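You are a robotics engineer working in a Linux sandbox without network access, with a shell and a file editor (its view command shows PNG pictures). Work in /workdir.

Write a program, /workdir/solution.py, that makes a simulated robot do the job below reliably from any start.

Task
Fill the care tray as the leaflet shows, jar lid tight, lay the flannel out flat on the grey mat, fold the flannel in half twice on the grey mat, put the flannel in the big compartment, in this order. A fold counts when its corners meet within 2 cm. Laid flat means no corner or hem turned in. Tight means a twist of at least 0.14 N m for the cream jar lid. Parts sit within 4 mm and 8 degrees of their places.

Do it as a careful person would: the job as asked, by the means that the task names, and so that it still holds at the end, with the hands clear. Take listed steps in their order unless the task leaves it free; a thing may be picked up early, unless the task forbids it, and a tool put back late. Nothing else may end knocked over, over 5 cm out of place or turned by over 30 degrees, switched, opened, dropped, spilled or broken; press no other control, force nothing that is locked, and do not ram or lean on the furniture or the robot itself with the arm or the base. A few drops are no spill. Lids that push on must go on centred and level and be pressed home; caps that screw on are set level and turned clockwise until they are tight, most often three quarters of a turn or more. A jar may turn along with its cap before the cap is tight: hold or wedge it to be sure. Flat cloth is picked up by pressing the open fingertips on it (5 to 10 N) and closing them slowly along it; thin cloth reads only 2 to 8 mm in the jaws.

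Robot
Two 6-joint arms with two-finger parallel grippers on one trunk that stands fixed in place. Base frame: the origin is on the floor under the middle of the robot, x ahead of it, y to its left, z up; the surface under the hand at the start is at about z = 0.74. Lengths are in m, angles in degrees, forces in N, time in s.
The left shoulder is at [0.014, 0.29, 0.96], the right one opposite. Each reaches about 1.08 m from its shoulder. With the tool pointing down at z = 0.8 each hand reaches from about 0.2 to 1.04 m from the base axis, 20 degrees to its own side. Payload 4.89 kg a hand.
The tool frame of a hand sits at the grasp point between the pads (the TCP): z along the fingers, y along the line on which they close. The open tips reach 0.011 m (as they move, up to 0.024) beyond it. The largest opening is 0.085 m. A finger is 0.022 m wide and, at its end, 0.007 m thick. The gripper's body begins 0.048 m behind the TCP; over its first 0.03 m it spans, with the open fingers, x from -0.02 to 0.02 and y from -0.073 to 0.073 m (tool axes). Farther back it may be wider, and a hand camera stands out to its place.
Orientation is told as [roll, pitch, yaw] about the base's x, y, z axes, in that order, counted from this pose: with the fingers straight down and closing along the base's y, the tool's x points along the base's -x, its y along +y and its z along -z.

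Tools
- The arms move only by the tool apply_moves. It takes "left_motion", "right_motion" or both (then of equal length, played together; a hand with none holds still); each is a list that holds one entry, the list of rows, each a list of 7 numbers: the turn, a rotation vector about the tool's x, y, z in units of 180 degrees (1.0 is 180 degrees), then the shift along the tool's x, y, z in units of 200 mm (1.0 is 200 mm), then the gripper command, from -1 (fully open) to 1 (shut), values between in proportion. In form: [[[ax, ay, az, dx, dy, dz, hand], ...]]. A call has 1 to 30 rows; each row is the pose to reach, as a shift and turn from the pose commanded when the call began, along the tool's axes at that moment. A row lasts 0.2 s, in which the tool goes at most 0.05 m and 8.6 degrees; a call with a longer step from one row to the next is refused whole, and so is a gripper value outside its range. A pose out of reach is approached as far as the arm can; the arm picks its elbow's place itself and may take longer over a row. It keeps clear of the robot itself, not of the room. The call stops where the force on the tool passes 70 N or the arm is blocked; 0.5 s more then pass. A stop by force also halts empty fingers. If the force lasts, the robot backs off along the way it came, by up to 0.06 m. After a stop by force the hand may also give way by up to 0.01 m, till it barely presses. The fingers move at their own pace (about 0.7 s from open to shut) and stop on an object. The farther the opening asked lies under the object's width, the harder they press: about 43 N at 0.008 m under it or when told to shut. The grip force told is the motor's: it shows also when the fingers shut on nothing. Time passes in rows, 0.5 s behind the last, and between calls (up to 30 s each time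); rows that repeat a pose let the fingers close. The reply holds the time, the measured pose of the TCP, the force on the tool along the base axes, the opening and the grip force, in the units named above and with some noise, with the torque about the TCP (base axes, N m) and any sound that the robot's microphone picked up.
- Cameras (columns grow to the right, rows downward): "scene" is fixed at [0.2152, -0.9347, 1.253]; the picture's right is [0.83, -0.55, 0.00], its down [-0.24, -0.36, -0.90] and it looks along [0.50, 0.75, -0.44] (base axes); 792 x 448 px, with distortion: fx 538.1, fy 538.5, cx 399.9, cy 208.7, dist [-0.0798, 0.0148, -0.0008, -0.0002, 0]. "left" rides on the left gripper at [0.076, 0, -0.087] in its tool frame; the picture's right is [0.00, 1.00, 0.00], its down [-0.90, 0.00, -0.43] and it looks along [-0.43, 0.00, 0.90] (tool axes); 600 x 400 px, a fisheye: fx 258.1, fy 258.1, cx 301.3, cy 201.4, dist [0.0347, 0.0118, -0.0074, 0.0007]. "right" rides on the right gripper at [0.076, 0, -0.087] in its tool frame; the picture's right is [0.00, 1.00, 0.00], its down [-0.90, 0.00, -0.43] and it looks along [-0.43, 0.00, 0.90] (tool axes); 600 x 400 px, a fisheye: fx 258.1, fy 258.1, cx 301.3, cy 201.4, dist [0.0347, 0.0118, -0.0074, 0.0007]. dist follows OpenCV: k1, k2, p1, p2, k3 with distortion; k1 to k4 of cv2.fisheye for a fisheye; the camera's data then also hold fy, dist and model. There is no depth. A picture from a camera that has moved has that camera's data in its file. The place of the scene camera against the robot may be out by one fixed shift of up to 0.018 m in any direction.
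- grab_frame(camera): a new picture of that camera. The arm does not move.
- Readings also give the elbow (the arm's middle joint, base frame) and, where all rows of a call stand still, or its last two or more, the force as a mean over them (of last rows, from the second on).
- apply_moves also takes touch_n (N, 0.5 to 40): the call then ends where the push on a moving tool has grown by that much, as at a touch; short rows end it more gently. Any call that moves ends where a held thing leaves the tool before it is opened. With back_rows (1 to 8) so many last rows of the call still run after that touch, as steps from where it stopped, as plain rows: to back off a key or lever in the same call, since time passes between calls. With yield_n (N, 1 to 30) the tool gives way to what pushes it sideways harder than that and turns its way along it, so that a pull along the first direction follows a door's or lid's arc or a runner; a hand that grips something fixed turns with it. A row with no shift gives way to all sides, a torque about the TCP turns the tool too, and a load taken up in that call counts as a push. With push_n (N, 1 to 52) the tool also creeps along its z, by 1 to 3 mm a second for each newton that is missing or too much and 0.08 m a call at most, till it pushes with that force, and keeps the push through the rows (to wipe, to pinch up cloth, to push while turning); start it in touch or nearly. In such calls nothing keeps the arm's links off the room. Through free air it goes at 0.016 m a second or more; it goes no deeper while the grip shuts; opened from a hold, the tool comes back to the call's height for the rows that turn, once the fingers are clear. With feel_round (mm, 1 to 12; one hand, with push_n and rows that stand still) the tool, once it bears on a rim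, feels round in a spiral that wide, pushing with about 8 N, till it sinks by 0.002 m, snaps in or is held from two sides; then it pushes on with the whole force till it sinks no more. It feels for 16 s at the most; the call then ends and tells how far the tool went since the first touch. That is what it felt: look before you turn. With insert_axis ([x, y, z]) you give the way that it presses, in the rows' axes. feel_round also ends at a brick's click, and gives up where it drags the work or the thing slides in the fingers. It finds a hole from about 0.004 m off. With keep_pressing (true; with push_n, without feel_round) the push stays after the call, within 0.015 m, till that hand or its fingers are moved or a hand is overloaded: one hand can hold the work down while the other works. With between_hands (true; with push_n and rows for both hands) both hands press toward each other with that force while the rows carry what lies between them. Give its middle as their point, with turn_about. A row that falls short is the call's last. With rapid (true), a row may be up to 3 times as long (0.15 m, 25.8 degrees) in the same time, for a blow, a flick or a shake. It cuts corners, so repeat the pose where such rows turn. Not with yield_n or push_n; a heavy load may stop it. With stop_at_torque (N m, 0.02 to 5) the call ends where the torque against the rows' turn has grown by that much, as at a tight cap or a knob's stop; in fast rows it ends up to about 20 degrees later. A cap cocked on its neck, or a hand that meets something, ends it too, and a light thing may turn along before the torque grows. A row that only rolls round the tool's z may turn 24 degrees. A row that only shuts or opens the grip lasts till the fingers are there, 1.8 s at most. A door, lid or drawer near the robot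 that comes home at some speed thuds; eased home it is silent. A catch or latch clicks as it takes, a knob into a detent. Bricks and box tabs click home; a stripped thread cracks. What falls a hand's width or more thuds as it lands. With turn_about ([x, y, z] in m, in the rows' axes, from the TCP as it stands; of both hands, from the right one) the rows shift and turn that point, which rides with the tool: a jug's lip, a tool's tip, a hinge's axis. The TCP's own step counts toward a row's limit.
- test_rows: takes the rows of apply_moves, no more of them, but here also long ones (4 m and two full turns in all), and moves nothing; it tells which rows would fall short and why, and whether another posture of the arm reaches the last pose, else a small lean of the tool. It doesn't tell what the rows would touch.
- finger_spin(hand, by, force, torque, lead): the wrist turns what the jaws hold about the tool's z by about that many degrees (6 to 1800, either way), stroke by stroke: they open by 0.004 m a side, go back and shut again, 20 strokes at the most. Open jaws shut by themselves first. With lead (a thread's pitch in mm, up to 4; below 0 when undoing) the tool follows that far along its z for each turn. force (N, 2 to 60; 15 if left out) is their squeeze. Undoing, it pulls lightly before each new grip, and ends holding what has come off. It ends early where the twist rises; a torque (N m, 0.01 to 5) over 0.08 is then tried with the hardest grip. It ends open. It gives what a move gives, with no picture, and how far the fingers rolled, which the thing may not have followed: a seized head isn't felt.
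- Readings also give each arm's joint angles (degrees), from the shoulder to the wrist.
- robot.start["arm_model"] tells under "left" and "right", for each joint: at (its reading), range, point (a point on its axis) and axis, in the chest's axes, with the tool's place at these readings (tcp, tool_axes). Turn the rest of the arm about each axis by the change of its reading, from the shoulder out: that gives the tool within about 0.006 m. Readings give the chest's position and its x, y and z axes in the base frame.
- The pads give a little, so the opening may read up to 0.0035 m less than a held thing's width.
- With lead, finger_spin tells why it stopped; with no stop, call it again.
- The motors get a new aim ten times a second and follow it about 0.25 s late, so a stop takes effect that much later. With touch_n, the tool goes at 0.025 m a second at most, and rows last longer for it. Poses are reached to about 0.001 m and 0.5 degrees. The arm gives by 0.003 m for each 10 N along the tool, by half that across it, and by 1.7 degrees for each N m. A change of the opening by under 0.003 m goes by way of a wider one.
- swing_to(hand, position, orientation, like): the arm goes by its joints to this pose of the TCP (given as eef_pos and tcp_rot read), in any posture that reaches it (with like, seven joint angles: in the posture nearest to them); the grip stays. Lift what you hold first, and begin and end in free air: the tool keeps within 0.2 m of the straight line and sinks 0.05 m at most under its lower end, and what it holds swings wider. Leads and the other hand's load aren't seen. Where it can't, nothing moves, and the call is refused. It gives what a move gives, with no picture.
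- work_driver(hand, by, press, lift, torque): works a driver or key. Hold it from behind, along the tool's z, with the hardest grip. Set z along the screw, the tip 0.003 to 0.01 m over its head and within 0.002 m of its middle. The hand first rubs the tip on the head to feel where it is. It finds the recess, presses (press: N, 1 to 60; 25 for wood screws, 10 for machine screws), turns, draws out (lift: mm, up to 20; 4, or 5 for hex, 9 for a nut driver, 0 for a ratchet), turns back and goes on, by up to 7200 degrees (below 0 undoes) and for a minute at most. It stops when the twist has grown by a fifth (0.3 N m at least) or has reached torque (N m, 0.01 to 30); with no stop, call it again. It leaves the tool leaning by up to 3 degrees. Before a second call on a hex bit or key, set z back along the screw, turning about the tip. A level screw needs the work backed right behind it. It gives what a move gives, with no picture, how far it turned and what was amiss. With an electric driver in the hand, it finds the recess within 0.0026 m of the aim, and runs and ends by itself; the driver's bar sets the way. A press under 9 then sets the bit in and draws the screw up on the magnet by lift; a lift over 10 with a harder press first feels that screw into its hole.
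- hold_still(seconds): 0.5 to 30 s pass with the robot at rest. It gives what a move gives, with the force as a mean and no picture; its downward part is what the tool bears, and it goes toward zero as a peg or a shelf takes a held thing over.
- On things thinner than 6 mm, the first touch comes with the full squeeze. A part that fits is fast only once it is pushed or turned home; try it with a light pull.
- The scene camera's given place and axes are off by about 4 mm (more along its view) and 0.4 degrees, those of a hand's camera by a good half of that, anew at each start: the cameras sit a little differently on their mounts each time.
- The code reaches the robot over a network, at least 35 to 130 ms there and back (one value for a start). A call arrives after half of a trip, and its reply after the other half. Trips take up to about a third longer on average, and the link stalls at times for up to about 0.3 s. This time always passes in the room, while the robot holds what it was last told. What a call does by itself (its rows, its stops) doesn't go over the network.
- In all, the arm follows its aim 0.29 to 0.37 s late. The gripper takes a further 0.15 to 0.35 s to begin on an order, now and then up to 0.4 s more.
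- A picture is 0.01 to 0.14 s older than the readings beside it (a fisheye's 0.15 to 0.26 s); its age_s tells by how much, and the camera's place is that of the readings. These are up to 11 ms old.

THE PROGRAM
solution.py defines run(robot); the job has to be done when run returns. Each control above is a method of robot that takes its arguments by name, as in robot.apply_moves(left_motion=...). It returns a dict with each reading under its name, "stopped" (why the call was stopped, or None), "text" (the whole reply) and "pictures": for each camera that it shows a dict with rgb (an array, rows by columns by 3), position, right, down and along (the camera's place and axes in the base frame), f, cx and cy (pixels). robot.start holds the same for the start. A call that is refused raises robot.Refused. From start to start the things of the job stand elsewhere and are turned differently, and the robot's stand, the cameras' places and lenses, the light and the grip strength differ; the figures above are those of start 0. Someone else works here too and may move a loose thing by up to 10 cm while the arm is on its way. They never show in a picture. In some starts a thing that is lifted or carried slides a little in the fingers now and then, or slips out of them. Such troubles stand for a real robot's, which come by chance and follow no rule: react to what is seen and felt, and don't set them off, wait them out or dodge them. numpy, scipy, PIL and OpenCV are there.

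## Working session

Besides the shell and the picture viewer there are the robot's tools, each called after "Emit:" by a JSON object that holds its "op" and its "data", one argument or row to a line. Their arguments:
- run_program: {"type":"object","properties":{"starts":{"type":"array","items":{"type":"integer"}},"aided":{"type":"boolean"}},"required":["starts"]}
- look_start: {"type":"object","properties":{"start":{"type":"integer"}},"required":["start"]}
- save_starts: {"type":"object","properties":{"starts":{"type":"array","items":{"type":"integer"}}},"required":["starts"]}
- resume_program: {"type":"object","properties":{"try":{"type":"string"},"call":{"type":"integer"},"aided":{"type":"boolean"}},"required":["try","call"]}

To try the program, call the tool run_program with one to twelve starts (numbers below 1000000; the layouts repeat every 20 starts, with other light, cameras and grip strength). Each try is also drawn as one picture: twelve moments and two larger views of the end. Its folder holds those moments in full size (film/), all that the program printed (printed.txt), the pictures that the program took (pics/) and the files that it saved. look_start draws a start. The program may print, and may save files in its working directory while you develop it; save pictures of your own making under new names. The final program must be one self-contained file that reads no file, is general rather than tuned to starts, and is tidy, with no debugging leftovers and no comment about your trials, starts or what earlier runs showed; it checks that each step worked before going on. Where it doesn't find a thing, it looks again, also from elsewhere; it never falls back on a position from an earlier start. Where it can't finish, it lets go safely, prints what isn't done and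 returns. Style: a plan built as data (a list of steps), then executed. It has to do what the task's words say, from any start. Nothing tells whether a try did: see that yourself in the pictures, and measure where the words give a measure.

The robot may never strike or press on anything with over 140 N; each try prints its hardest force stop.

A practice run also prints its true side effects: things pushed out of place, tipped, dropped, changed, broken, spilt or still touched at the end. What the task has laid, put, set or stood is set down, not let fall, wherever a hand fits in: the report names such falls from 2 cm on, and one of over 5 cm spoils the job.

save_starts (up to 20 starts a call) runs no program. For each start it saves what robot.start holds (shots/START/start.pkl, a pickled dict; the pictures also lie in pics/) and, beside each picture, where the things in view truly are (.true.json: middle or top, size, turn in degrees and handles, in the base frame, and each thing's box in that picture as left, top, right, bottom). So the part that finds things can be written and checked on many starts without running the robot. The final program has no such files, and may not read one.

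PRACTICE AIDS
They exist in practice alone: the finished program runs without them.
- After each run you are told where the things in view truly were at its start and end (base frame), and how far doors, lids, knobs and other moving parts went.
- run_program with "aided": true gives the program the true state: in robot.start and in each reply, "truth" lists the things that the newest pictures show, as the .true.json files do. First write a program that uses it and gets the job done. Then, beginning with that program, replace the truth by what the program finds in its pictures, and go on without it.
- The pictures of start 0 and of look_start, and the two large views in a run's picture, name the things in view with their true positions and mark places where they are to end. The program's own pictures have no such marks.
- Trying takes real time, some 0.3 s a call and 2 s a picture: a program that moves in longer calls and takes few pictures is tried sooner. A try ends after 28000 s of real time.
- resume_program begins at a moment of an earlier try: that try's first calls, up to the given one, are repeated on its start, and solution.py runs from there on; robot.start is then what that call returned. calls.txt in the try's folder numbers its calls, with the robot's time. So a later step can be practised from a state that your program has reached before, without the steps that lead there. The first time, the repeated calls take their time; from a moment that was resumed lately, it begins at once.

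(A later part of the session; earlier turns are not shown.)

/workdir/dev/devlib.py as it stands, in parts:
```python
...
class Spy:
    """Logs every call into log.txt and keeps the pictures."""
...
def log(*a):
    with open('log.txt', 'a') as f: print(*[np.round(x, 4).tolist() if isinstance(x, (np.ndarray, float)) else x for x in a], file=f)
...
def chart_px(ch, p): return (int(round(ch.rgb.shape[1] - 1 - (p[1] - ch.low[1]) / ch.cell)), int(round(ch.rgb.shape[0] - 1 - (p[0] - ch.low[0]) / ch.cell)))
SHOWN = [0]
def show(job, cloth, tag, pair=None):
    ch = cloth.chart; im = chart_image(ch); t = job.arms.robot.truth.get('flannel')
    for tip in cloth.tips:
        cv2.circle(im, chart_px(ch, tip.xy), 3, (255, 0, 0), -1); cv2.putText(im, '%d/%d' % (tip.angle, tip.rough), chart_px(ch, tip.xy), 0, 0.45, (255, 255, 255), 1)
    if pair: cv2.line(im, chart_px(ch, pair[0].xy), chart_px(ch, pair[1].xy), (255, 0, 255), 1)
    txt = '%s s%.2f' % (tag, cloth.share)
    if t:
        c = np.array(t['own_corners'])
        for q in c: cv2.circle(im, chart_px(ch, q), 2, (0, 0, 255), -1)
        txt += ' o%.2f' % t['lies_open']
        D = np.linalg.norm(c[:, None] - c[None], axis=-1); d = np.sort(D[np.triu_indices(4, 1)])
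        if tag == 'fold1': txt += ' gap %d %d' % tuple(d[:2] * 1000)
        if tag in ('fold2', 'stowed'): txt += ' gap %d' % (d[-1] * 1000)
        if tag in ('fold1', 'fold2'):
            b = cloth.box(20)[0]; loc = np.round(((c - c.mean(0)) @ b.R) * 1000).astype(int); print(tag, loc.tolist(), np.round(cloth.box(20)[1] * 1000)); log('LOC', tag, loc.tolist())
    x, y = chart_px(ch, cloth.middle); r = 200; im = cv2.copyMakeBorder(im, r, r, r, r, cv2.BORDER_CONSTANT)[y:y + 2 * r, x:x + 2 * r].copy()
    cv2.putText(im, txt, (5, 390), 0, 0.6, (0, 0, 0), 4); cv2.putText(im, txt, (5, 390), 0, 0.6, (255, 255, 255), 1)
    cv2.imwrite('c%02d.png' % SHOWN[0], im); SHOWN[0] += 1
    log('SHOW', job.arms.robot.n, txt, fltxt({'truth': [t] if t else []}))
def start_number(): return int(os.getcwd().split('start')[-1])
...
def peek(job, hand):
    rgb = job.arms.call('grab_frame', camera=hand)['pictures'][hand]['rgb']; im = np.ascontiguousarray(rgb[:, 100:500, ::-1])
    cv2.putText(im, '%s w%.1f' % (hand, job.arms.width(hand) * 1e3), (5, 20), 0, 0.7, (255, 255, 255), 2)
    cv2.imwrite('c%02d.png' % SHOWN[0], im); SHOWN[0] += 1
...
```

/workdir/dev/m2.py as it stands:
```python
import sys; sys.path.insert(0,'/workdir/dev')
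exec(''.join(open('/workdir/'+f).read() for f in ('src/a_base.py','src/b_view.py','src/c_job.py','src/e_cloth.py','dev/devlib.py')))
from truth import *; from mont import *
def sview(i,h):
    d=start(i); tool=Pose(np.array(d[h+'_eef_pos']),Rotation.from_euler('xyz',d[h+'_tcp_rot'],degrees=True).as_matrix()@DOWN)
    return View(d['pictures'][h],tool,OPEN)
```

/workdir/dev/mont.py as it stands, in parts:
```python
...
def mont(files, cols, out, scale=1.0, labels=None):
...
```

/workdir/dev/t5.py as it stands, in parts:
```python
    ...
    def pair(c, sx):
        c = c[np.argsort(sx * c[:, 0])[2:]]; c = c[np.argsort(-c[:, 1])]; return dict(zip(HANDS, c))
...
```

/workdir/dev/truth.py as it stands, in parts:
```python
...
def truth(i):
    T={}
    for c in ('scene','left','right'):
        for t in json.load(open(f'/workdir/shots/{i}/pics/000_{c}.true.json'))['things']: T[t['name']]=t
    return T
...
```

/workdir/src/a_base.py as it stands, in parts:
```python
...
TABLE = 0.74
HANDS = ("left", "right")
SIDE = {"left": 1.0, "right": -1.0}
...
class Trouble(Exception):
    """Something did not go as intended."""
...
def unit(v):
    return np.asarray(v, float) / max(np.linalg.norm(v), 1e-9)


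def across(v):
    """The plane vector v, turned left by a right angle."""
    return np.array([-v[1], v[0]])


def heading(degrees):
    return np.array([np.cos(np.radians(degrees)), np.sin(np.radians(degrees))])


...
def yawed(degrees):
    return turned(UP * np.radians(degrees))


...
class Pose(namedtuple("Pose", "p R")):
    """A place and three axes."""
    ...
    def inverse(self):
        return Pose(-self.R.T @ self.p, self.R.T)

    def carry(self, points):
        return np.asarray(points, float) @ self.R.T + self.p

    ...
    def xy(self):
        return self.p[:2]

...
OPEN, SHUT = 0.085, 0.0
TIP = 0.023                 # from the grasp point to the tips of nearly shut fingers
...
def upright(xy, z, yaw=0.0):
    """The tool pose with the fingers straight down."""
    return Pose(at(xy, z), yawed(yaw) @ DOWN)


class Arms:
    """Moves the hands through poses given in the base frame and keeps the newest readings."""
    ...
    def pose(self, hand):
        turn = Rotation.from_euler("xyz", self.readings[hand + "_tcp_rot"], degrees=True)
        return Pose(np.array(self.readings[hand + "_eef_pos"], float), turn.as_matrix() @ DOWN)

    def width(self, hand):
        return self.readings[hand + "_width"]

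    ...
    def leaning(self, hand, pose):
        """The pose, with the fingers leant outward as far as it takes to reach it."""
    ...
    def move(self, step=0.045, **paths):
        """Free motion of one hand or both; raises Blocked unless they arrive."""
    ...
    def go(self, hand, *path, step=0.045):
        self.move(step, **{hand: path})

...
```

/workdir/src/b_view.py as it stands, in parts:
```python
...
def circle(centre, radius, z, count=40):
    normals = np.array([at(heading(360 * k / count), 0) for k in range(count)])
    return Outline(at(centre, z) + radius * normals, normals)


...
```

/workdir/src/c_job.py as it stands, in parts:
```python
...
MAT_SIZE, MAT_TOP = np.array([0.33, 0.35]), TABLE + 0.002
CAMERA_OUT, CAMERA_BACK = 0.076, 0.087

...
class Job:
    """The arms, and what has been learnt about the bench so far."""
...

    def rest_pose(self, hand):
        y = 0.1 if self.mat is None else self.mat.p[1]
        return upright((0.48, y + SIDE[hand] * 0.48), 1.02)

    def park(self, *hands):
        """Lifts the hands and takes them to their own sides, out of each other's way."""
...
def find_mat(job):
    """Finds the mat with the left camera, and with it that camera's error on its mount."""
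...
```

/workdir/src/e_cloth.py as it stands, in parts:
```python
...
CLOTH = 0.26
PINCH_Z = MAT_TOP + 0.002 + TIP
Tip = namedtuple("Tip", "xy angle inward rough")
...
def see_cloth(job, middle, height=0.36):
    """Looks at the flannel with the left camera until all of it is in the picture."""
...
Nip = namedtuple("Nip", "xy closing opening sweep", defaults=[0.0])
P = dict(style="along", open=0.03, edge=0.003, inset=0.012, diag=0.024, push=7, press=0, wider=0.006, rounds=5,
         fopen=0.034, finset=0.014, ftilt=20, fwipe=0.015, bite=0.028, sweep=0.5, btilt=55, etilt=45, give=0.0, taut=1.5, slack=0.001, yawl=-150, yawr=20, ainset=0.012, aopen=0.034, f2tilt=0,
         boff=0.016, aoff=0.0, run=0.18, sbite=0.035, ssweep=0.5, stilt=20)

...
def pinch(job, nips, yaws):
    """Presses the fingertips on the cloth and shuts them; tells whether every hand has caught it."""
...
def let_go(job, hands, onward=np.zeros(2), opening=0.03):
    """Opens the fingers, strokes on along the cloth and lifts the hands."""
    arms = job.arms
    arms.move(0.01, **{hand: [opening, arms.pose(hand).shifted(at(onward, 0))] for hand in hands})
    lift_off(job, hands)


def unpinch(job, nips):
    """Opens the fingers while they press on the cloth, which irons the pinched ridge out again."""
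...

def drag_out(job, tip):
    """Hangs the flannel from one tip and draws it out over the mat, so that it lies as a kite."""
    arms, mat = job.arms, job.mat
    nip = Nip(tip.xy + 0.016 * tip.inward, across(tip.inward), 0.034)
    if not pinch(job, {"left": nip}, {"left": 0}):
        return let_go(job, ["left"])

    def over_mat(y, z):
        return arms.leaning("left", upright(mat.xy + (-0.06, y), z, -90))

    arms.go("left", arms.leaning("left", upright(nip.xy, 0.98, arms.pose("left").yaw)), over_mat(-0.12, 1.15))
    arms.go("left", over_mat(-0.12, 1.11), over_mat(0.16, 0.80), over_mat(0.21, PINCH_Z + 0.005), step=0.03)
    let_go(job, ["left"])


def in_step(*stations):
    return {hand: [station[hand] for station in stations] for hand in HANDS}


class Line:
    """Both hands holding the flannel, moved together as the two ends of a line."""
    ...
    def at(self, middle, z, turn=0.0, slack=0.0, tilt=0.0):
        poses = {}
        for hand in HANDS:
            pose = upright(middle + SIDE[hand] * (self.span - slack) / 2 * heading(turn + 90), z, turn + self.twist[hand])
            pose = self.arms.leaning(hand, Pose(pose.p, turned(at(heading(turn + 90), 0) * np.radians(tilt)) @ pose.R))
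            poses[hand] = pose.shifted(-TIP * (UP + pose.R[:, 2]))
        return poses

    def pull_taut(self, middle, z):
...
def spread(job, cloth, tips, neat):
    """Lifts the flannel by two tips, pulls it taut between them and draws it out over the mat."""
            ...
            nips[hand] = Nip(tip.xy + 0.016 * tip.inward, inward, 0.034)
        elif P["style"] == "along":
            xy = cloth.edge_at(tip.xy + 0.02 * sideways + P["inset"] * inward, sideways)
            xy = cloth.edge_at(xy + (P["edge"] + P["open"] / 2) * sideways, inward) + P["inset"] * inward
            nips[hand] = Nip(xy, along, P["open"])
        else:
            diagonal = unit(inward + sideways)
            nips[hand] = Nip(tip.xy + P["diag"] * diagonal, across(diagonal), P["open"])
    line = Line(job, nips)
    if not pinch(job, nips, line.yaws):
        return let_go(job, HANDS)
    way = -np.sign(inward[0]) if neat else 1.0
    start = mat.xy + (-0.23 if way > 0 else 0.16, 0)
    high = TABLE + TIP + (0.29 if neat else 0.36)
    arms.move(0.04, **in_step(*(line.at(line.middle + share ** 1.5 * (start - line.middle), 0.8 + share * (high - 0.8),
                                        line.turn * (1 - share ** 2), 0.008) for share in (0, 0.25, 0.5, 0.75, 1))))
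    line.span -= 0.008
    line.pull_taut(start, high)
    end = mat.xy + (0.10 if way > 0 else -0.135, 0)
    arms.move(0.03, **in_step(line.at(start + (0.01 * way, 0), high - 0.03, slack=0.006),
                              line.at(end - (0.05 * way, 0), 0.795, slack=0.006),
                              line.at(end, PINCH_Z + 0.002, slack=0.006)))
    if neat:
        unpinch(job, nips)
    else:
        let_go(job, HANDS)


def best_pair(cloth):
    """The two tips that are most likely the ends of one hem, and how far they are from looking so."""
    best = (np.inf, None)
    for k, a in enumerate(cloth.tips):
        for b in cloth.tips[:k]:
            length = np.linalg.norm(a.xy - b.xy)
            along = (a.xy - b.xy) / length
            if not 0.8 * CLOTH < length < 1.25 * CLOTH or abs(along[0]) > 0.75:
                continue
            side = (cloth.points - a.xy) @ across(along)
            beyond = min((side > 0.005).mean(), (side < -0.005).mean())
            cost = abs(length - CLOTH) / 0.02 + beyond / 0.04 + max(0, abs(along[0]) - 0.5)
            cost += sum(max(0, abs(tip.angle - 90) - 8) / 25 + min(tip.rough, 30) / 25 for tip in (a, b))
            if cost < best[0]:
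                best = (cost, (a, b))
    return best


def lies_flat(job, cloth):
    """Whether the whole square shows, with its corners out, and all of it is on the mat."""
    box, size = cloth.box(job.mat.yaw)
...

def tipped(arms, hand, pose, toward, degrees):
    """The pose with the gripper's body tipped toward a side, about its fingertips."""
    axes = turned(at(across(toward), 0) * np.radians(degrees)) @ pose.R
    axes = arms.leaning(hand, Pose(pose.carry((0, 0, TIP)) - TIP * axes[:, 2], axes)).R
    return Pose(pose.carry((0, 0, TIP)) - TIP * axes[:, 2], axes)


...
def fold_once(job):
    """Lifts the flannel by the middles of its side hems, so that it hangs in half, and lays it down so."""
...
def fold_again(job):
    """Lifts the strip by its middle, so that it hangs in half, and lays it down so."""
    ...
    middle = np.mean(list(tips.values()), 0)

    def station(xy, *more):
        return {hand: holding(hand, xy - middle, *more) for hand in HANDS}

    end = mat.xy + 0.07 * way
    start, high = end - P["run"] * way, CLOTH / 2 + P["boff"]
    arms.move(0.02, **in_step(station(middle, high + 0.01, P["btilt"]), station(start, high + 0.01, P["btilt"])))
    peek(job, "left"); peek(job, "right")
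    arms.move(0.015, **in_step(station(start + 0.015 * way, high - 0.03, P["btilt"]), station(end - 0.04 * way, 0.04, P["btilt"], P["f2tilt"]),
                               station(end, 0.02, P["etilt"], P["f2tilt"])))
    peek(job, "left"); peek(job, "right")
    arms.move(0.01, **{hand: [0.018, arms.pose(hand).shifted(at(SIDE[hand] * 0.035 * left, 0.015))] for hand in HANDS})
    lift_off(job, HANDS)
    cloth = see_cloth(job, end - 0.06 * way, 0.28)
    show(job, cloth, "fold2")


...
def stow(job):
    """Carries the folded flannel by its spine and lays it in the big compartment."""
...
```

View /workdir/start0/pics/000_right.png

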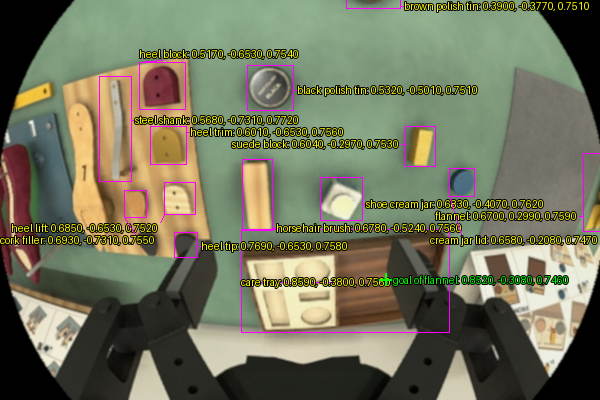

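View /workdir/start0/pics/000_scene.png

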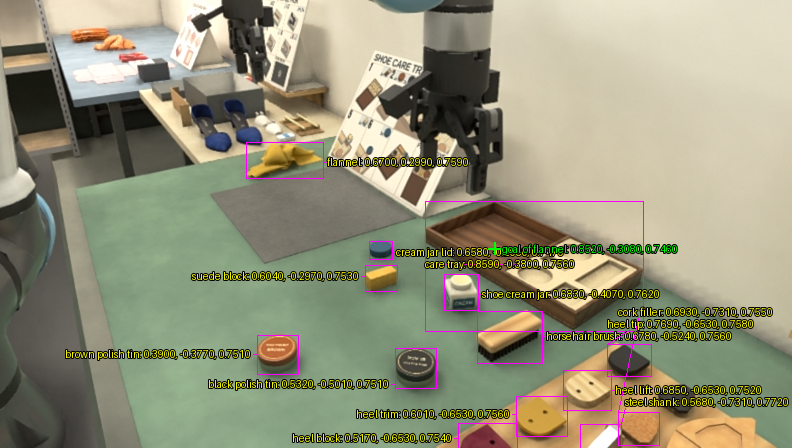

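```bash
cd /workdir && cat > /tmp/q.py <<'E'
exec(open('/workdir/dev/m2.py').read())
import cv2
ims=[]
for i in range(20):
    T=truth(i); m=np.array(T['grey mat']['top'][:2]); t=T['care tray']; P_=Pose(np.array(t['centre']),yawed(t['yaw']))
    c=P_.carry([(x*.096,y*.168,0) for x,y in ((-1,-1),(-1,1),(1,1),(1,-1))])[:,:2]-m
    # highest y of tray within the mat's x-range
    pts=np.concatenate([np.linspace(c[k],c[(k+1)%4],100) for k in range(4)]); k=np.abs(pts[:,0])<.165
    print(i,m.round(3),'tray',(np.array(t['centre'][:2])-m).round(3),t['yaw'],'maxy',pts[k,1].max().round(3) if k.any() else None, 'at x',pts[k][pts[k,1].argmax(),0].round(3) if k.any() else None)
    im=np.full((330,400,3),235,np.uint8); px=lambda p:(int(130-(p[1]-m[1])*330),int(330-(p[0]-0.2)*330))
    def poly(p,yaw,s,col): cv2.fillPoly(im,[np.array([px(q) for q in Pose(np.array([p[0],p[1],0]),yawed(yaw)).carry([(x*s[0]/2,y*s[1]/2,0) for x,y in ((-1,-1),(-1,1),(1,1),(1,-1))])])],col)
    poly(m,0,(.33,.35),(140,140,140)); poly(t['centre'],t['yaw'],(.192,.336),(40,70,110)); poly(P_.carry((0,.093,0)),t['yaw'],(.18,.138),(190,230,240))
    for n,col in (('black polish tin',(0,0,0)),('brown polish tin',(30,90,180)),('suede block',(0,200,220)),('horsehair brush',(100,170,220)),('shoe cream jar',(255,255,255)),('cream jar lid',(200,100,0))):
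        if n in T: poly(T[n]['centre'],T[n]['yaw'],T[n]['size'],col)
    poly((m[0]+.0,m[1]-.76),0,(.36,.2),(150,190,220))
    if 'flannel' in T: cv2.fillPoly(im,[np.array([px(q) for q in T['flannel']['corners']])],(0,180,200))
    cv2.circle(im,px((.06,-.42)),int(.92*330),(0,0,255),1); cv2.circle(im,px((.06,.42)),int(.92*330),(255,0,0),1)
    ims.append(im)
mont(ims,5,'/workdir/view/a.png',0.9,[str(i) for i in range(20)])
E
python3 /tmp/q.py
```

```text
0 [0.628 0.045] tray [ 0.231 -0.425] -175.0 maxy -0.262 at x 0.163
1 [0.678 0.095] tray [-0.072 -0.291] -88.0 maxy -0.189 at x 0.093
2 [0.678 0.095] tray [-0.062 -0.195] 161.0 maxy -0.005 at x -0.098
3 [ 0.728 -0.005] tray [-0.046 -0.299] -89.0 maxy -0.2 at x 0.12
4 [0.728 0.145] tray [ 0.015 -0.321] -90.0 maxy -0.225 at x 0.142
5 [0.778 0.045] tray [-0.104 -0.299] -99.0 maxy -0.192 at x -0.164
6 [ 0.628 -0.005] tray [ 0.02 -0.3 ] -90.0 maxy -0.204 at x 0.107
7 [0.778 0.095] tray [-0.05  -0.241] 92.0 maxy -0.139 at x 0.115
8 [0.628 0.145] tray [ 0.02 -0.3 ] -90.0 maxy -0.204 at x 0.107
9 [0.678 0.095] tray [-0.094 -0.269] -104.0 maxy -0.152 at x -0.165
10 [0.728 0.045] tray [-0.046 -0.295] -91.0 maxy -0.197 at x -0.165
11 [0.628 0.145] tray [ 0.017 -0.234] -167.0 maxy -0.049 at x 0.073
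12 [0.778 0.095] tray [ 0.02 -0.3 ] -90.0 maxy -0.204 at x 0.107
13 [ 0.628 -0.005] tray [-0.028 -0.187] -179.0 maxy -0.017 at x 0.065
14 [0.728 0.145] tray [ 0.002 -0.308] -90.0 maxy -0.212 at x 0.089
15 [0.678 0.145] tray [ 0.026 -0.311] -91.0 maxy -0.212 at x -0.14
16 [0.628 0.195] tray [ 0.136 -0.33 ] 84.0 maxy -0.217 at x -0.021
17 [0.678 0.195] tray [ 0.023 -0.189] 175.0 maxy -0.013 at x -0.058
18 [0.678 0.045] tray [ 0.02 -0.3 ] -90.0 maxy -0.204 at x 0.107
19 [0.678 0.095] tray [-0.03  -0.315] -84.0 maxy -0.202 at x 0.127
```

View /workdir/view/a.png

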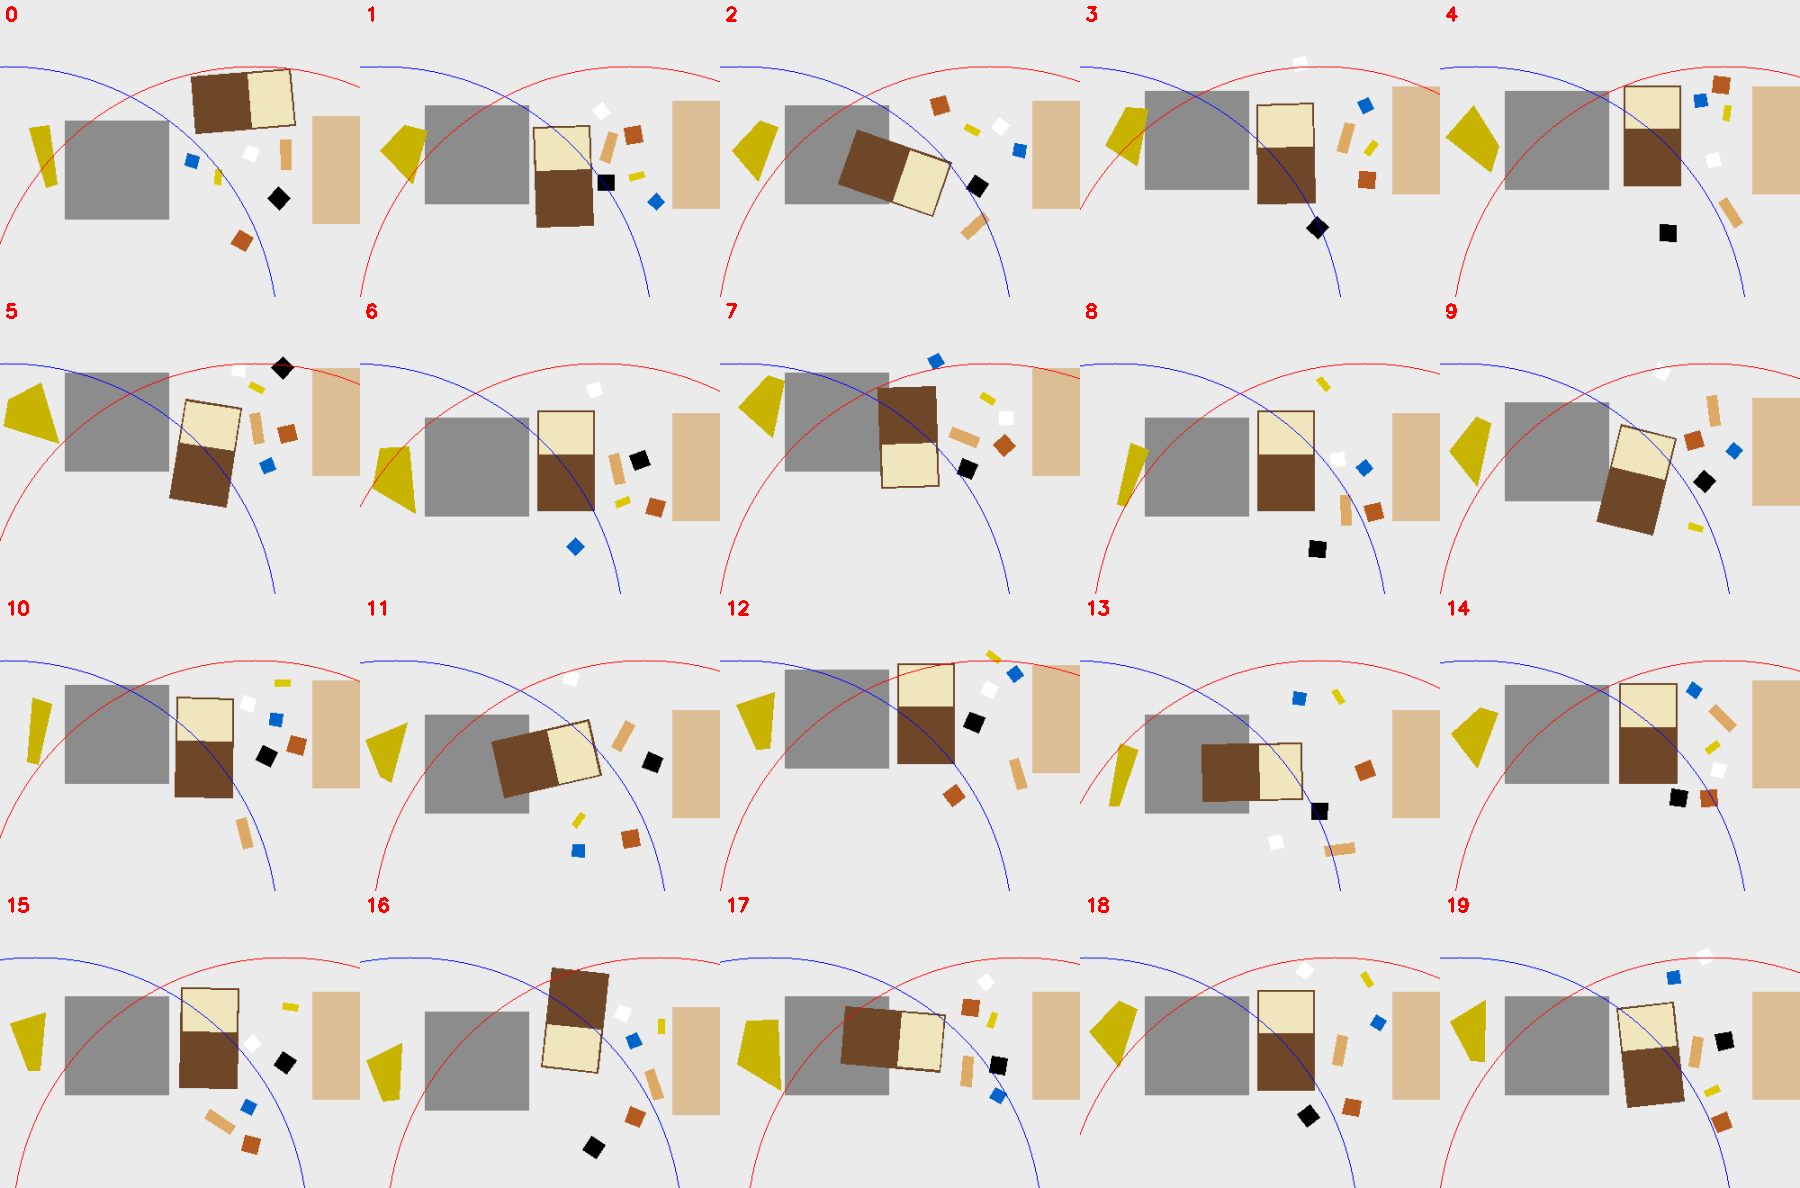

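```bash
cd /workdir && python3 - <<'E'
import re
s=open('src/e_cloth.py').read()
a=s.index('def drag_out(job, tip):'); b=s.index('def in_step(')
s=s[:a]+'''def holding_cloth(job, hand):
    return job.arms.opening[hand] == SHUT and job.arms.width(hand) > 0.0007


def draw_out(job, hand):
    """Draws the flannel that hangs from one hand out over the mat, so that it lies as a kite."""
    arms = job.arms
    middle = job.mat.xy + (-0.06, 0.06 - 0.02 * SIDE[hand])

    def over_mat(y, z):
        return arms.leaning(hand, upright(middle + (0, SIDE[hand] * y), z, -90 * SIDE[hand]))

    now = arms.pose(hand)
    arms.go(hand, arms.leaning(hand, upright(now.xy, max(now.p[2], 0.98), now.yaw)), over_mat(-0.15, 1.15))
    arms.go(hand, over_mat(-0.15, 1.11), over_mat(0.12, 0.80), over_mat(0.17, PINCH_Z + 0.005), step=0.03)
    let_go(job, [hand])


def drag_out(job, tip):
    """Hangs the flannel from one tip and draws it out; tells whether the tip was caught."""
    if not pinch(job, {"left": Nip(tip.xy + 0.016 * tip.inward, across(tip.inward), 0.034)}, {"left": 0}):
        return False
    draw_out(job, "left")
    return True


def put_cloth_down(job):
    """After a mishap: lays down whatever still hangs from a hand, and takes the hands away."""
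    arms = job.arms
    for _ in range(4):
        holder = next((hand for hand in HANDS if holding_cloth(job, hand) and arms.pose(hand).p[2] > 0.82), None)
        others = [hand for hand in HANDS if hand != holder]
        try:
            arms.move(**{hand: [max(arms.opening[hand], 0.03)] for hand in others})
            job.park(*others)
            return holder and draw_out(job, holder)
        except Blocked as blocked:
            log("BLOCKED AGAIN", blocked)
    raise Trouble("the hands cannot get clear")


'''+s[b:]
a=s.index('    line = Line(job, nips)\n    if not pinch(job, nips, line.yaws):\n        return let_go'); b=s.index('def tipped(')
s=s[:a]+'''    line = Line(job, nips)
    if not pinch(job, nips, line.yaws):
        return False
    way = -np.sign(inward[0]) if neat else 1.0
    lane = 0.005 if neat else 0.05
    start = mat.xy + (-0.23 if way > 0 else 0.16, lane)
    high = TABLE + TIP + (0.29 if neat else 0.36)
    arms.move(0.04, **in_step(*(line.at(line.middle + share ** 1.5 * (start - line.middle), 0.8 + share * (high - 0.8),
                                        line.turn * (1 - share ** 2), 0.008) for share in (0, 0.25, 0.5, 0.75, 1))))
    line.span -= 0.008
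    line.pull_taut(start, high)
    end = mat.xy + (0.10 if way > 0 else -0.135, lane)
    arms.move(0.03, **in_step(line.at(start + (0.01 * way, 0), high - 0.03, slack=0.006),
                              line.at(end - (0.05 * way, 0), 0.795, slack=0.006),
                              line.at(end, PINCH_Z + 0.002, slack=0.006)))
    log("SPREAD", neat, way, line.span)
    if neat:
        unpinch(job, nips)
    else:
        let_go(job, HANDS)
    return True


def within_grasp(job, hand, xy):
    """Whether a hand gets down there, clear of the tray and of the leaflet behind the mat."""
    return (job.room_beside_tray(xy) > 0.035 and xy[0] < job.mat.p[0] + MAT_SIZE[0] / 2 + 0.005
            and np.linalg.norm(xy - job.arms.shoulder[hand][:2]) < 0.97)


def best_pair(job, cloth, shunned):
    """The two tips that are most likely the ends of one hem, and how far they are from looking so."""
    best = (np.inf, None)
    for a in cloth.tips:
        for b in cloth.tips:
            length = np.linalg.norm(a.xy - b.xy)
            along = unit(a.xy - b.xy)
            if not (0.78 * CLOTH < length < 1.25 * CLOTH and along[1] > 0.6
                    and within_grasp(job, "left", a.xy) and within_grasp(job, "right", b.xy)):
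                continue
            side = (cloth.points - a.xy) @ across(along)
            beyond = min((side > 0.005).mean(), (side < -0.005).mean())
            cost = abs(length - CLOTH) / 0.02 + beyond / 0.04 + max(0, abs(along[0]) - 0.5)
            cost += sum(max(0, abs(tip.angle - 90) - 8) / 25 + min(tip.rough, 30) / 25 + 2 * shunned(tip) for tip in (a, b))
            if cost < best[0]:
                best = (cost, (a, b))
    return best


def best_tip(job, cloth, shunned):
    """The sharpest tip within grasp, or else the middle of the flannel."""
    tips = [tip for tip in cloth.tips if within_grasp(job, "left", tip.xy)]
    return min(tips, key=lambda tip: tip.angle + 40 * shunned(tip) + 40 * (tip.xy[1] > job.mat.p[1] + 0.15),
               default=Tip(cloth.middle, 180, heading(0), 0))


def lies_flat(job, cloth):
    """Whether the whole square shows, with its corners out, and all of it is on the mat."""
    box, size = cloth.box(job.mat.yaw)
    ideal = box.carry([(x * size[0] / 2, y * size[1] / 2, 0) for x, y in ((-1, -1), (-1, 1), (1, 1), (1, -1))])
    corners = cloth.corners(box.yaw)
    on_mat = np.abs(job.mat.inverse().carry(np.c_[corners, np.zeros(4)])[:, :2]) < MAT_SIZE / 2
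    log("flat?", cloth.share, size, np.linalg.norm(corners - ideal[:, :2], axis=1), on_mat.all())
    return (cloth.share > 0.99 and size.min() > CLOTH - 0.004 and on_mat.all()
            and np.linalg.norm(corners - ideal[:, :2], axis=1).max() < 0.02)


def lay_flat(job):
    """Works the flannel out, round by round, until the whole square shows on the mat."""
    middle = job.mat.xy + (0, 0.26) if job.cloth is None else job.cloth.middle
    missed = []

    def shunned(tip):
        return sum(np.linalg.norm(tip.xy - xy) < 0.015 for xy in missed)

    for attempt in range(P["rounds"]):
        cloth = see_cloth(job, middle)
        cost, tips = best_pair(job, cloth, shunned)
        if lies_flat(job, cloth):
            return show(job, cloth, "FLAT")
        if cost > 9 or cloth.share < 0.3:
            tips = [best_tip(job, cloth, shunned)]
        show(job, cloth, "%.1f" % cost, tips)
        try:
            if len(tips) == 1:
                caught = drag_out(job, *tips)
            else:
                caught = spread(job, cloth, tips, all(abs(tip.angle - 90) < 20 for tip in tips) and cloth.share > 0.55)
        except Blocked as blocked:
            log("BLOCKED", blocked)
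            caught = False
        if not caught:
            log("MISSED")
            missed += [tip.xy for tip in tips]
            put_cloth_down(job)
        middle = job.mat.xy - (0.03, -0.03)
    raise Trouble("the flannel does not lie flat")


'''+s[b:]
s=s.replace('rounds=5','rounds=16').replace('boff=0.016','boff=0.012').replace('edge=0.003, inset=0.012','edge=0.005, inset=0.013')
s=s.replace('''    peek(job, "left"); peek(job, "right")\n''','').replace('''    peek(job, "right")\n''','')
open('src/e_cloth.py','w').write(s)
s=open('src/c_job.py').read()
s=s.replace('CAMERA_OUT, CAMERA_BACK','TRAY_SIZE = np.array([0.192, 0.336])\nCAMERA_OUT, CAMERA_BACK',1)
s=s.replace('''    def rest_pose(self, hand):''','''    def room_beside_tray(self, xy):
        local = self.tray.inverse().carry(at(xy, 0))[:2]
        return np.linalg.norm(np.maximum(np.abs(local) - TRAY_SIZE / 2, 0))

    def rest_pose(self, hand):''')
open('src/c_job.py','w').write(s)
s=open('dev/devlib.py').read()
s=s.replace("    if pair: cv2.line(im, chart_px(ch, pair[0].xy), chart_px(ch, pair[1].xy), (255, 0, 255), 1)","    if pair: cv2.line(im, chart_px(ch, pair[0].xy), chart_px(ch, pair[-1].xy), (255, 0, 255), 1 if len(pair) > 1 else 9)")
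s=s.replace("print(tag, loc.tolist(), np.round(cloth.box(20)[1] * 1000)); log('LOC', tag, loc.tolist())","log('LOC', tag, loc.tolist(), np.round(cloth.box(20)[1] * 1000))")
s=s.replace("    log('SHOW', job","    STORY.append(txt)\n    log('SHOW', job").replace("SHOWN = [0]","SHOWN = [0]; STORY = []")
open('dev/devlib.py','w').write(s)
E
cat > dev/t6.py <<'E'
def run(robot):
    robot = Spy(robot); job = Job(Arms(robot)); n = start_number()
    try:
        find_mat(job); log('mat', job.mat.p, job.mat.yaw, job.mount_error['left'])
        t = robot.truth['care tray']; job.tray = Pose(np.array(t['centre']), yawed(t['yaw']))
        for cycle in range(2):
            P.update(boff=(0.010, 0.013)[(n + cycle) % 2], f2tilt=(0, 15)[n // 2 % 2]); log('CYCLE', P['boff'], P['f2tilt'])
            try:
                lay_flat(job); fold_once(job); fold_again(job)
            except Trouble as e:
                log('TROUBLE', e); STORY.append('TROUBLE %s' % e); put_cloth_down(job)
        stow(job)
    except Trouble as e: print('TROUBLE', e); log('TROUBLE', e)
    open('story.txt', 'w').write('\n'.join(STORY))
E
dev/mk t6
```

```text
(no output)
```

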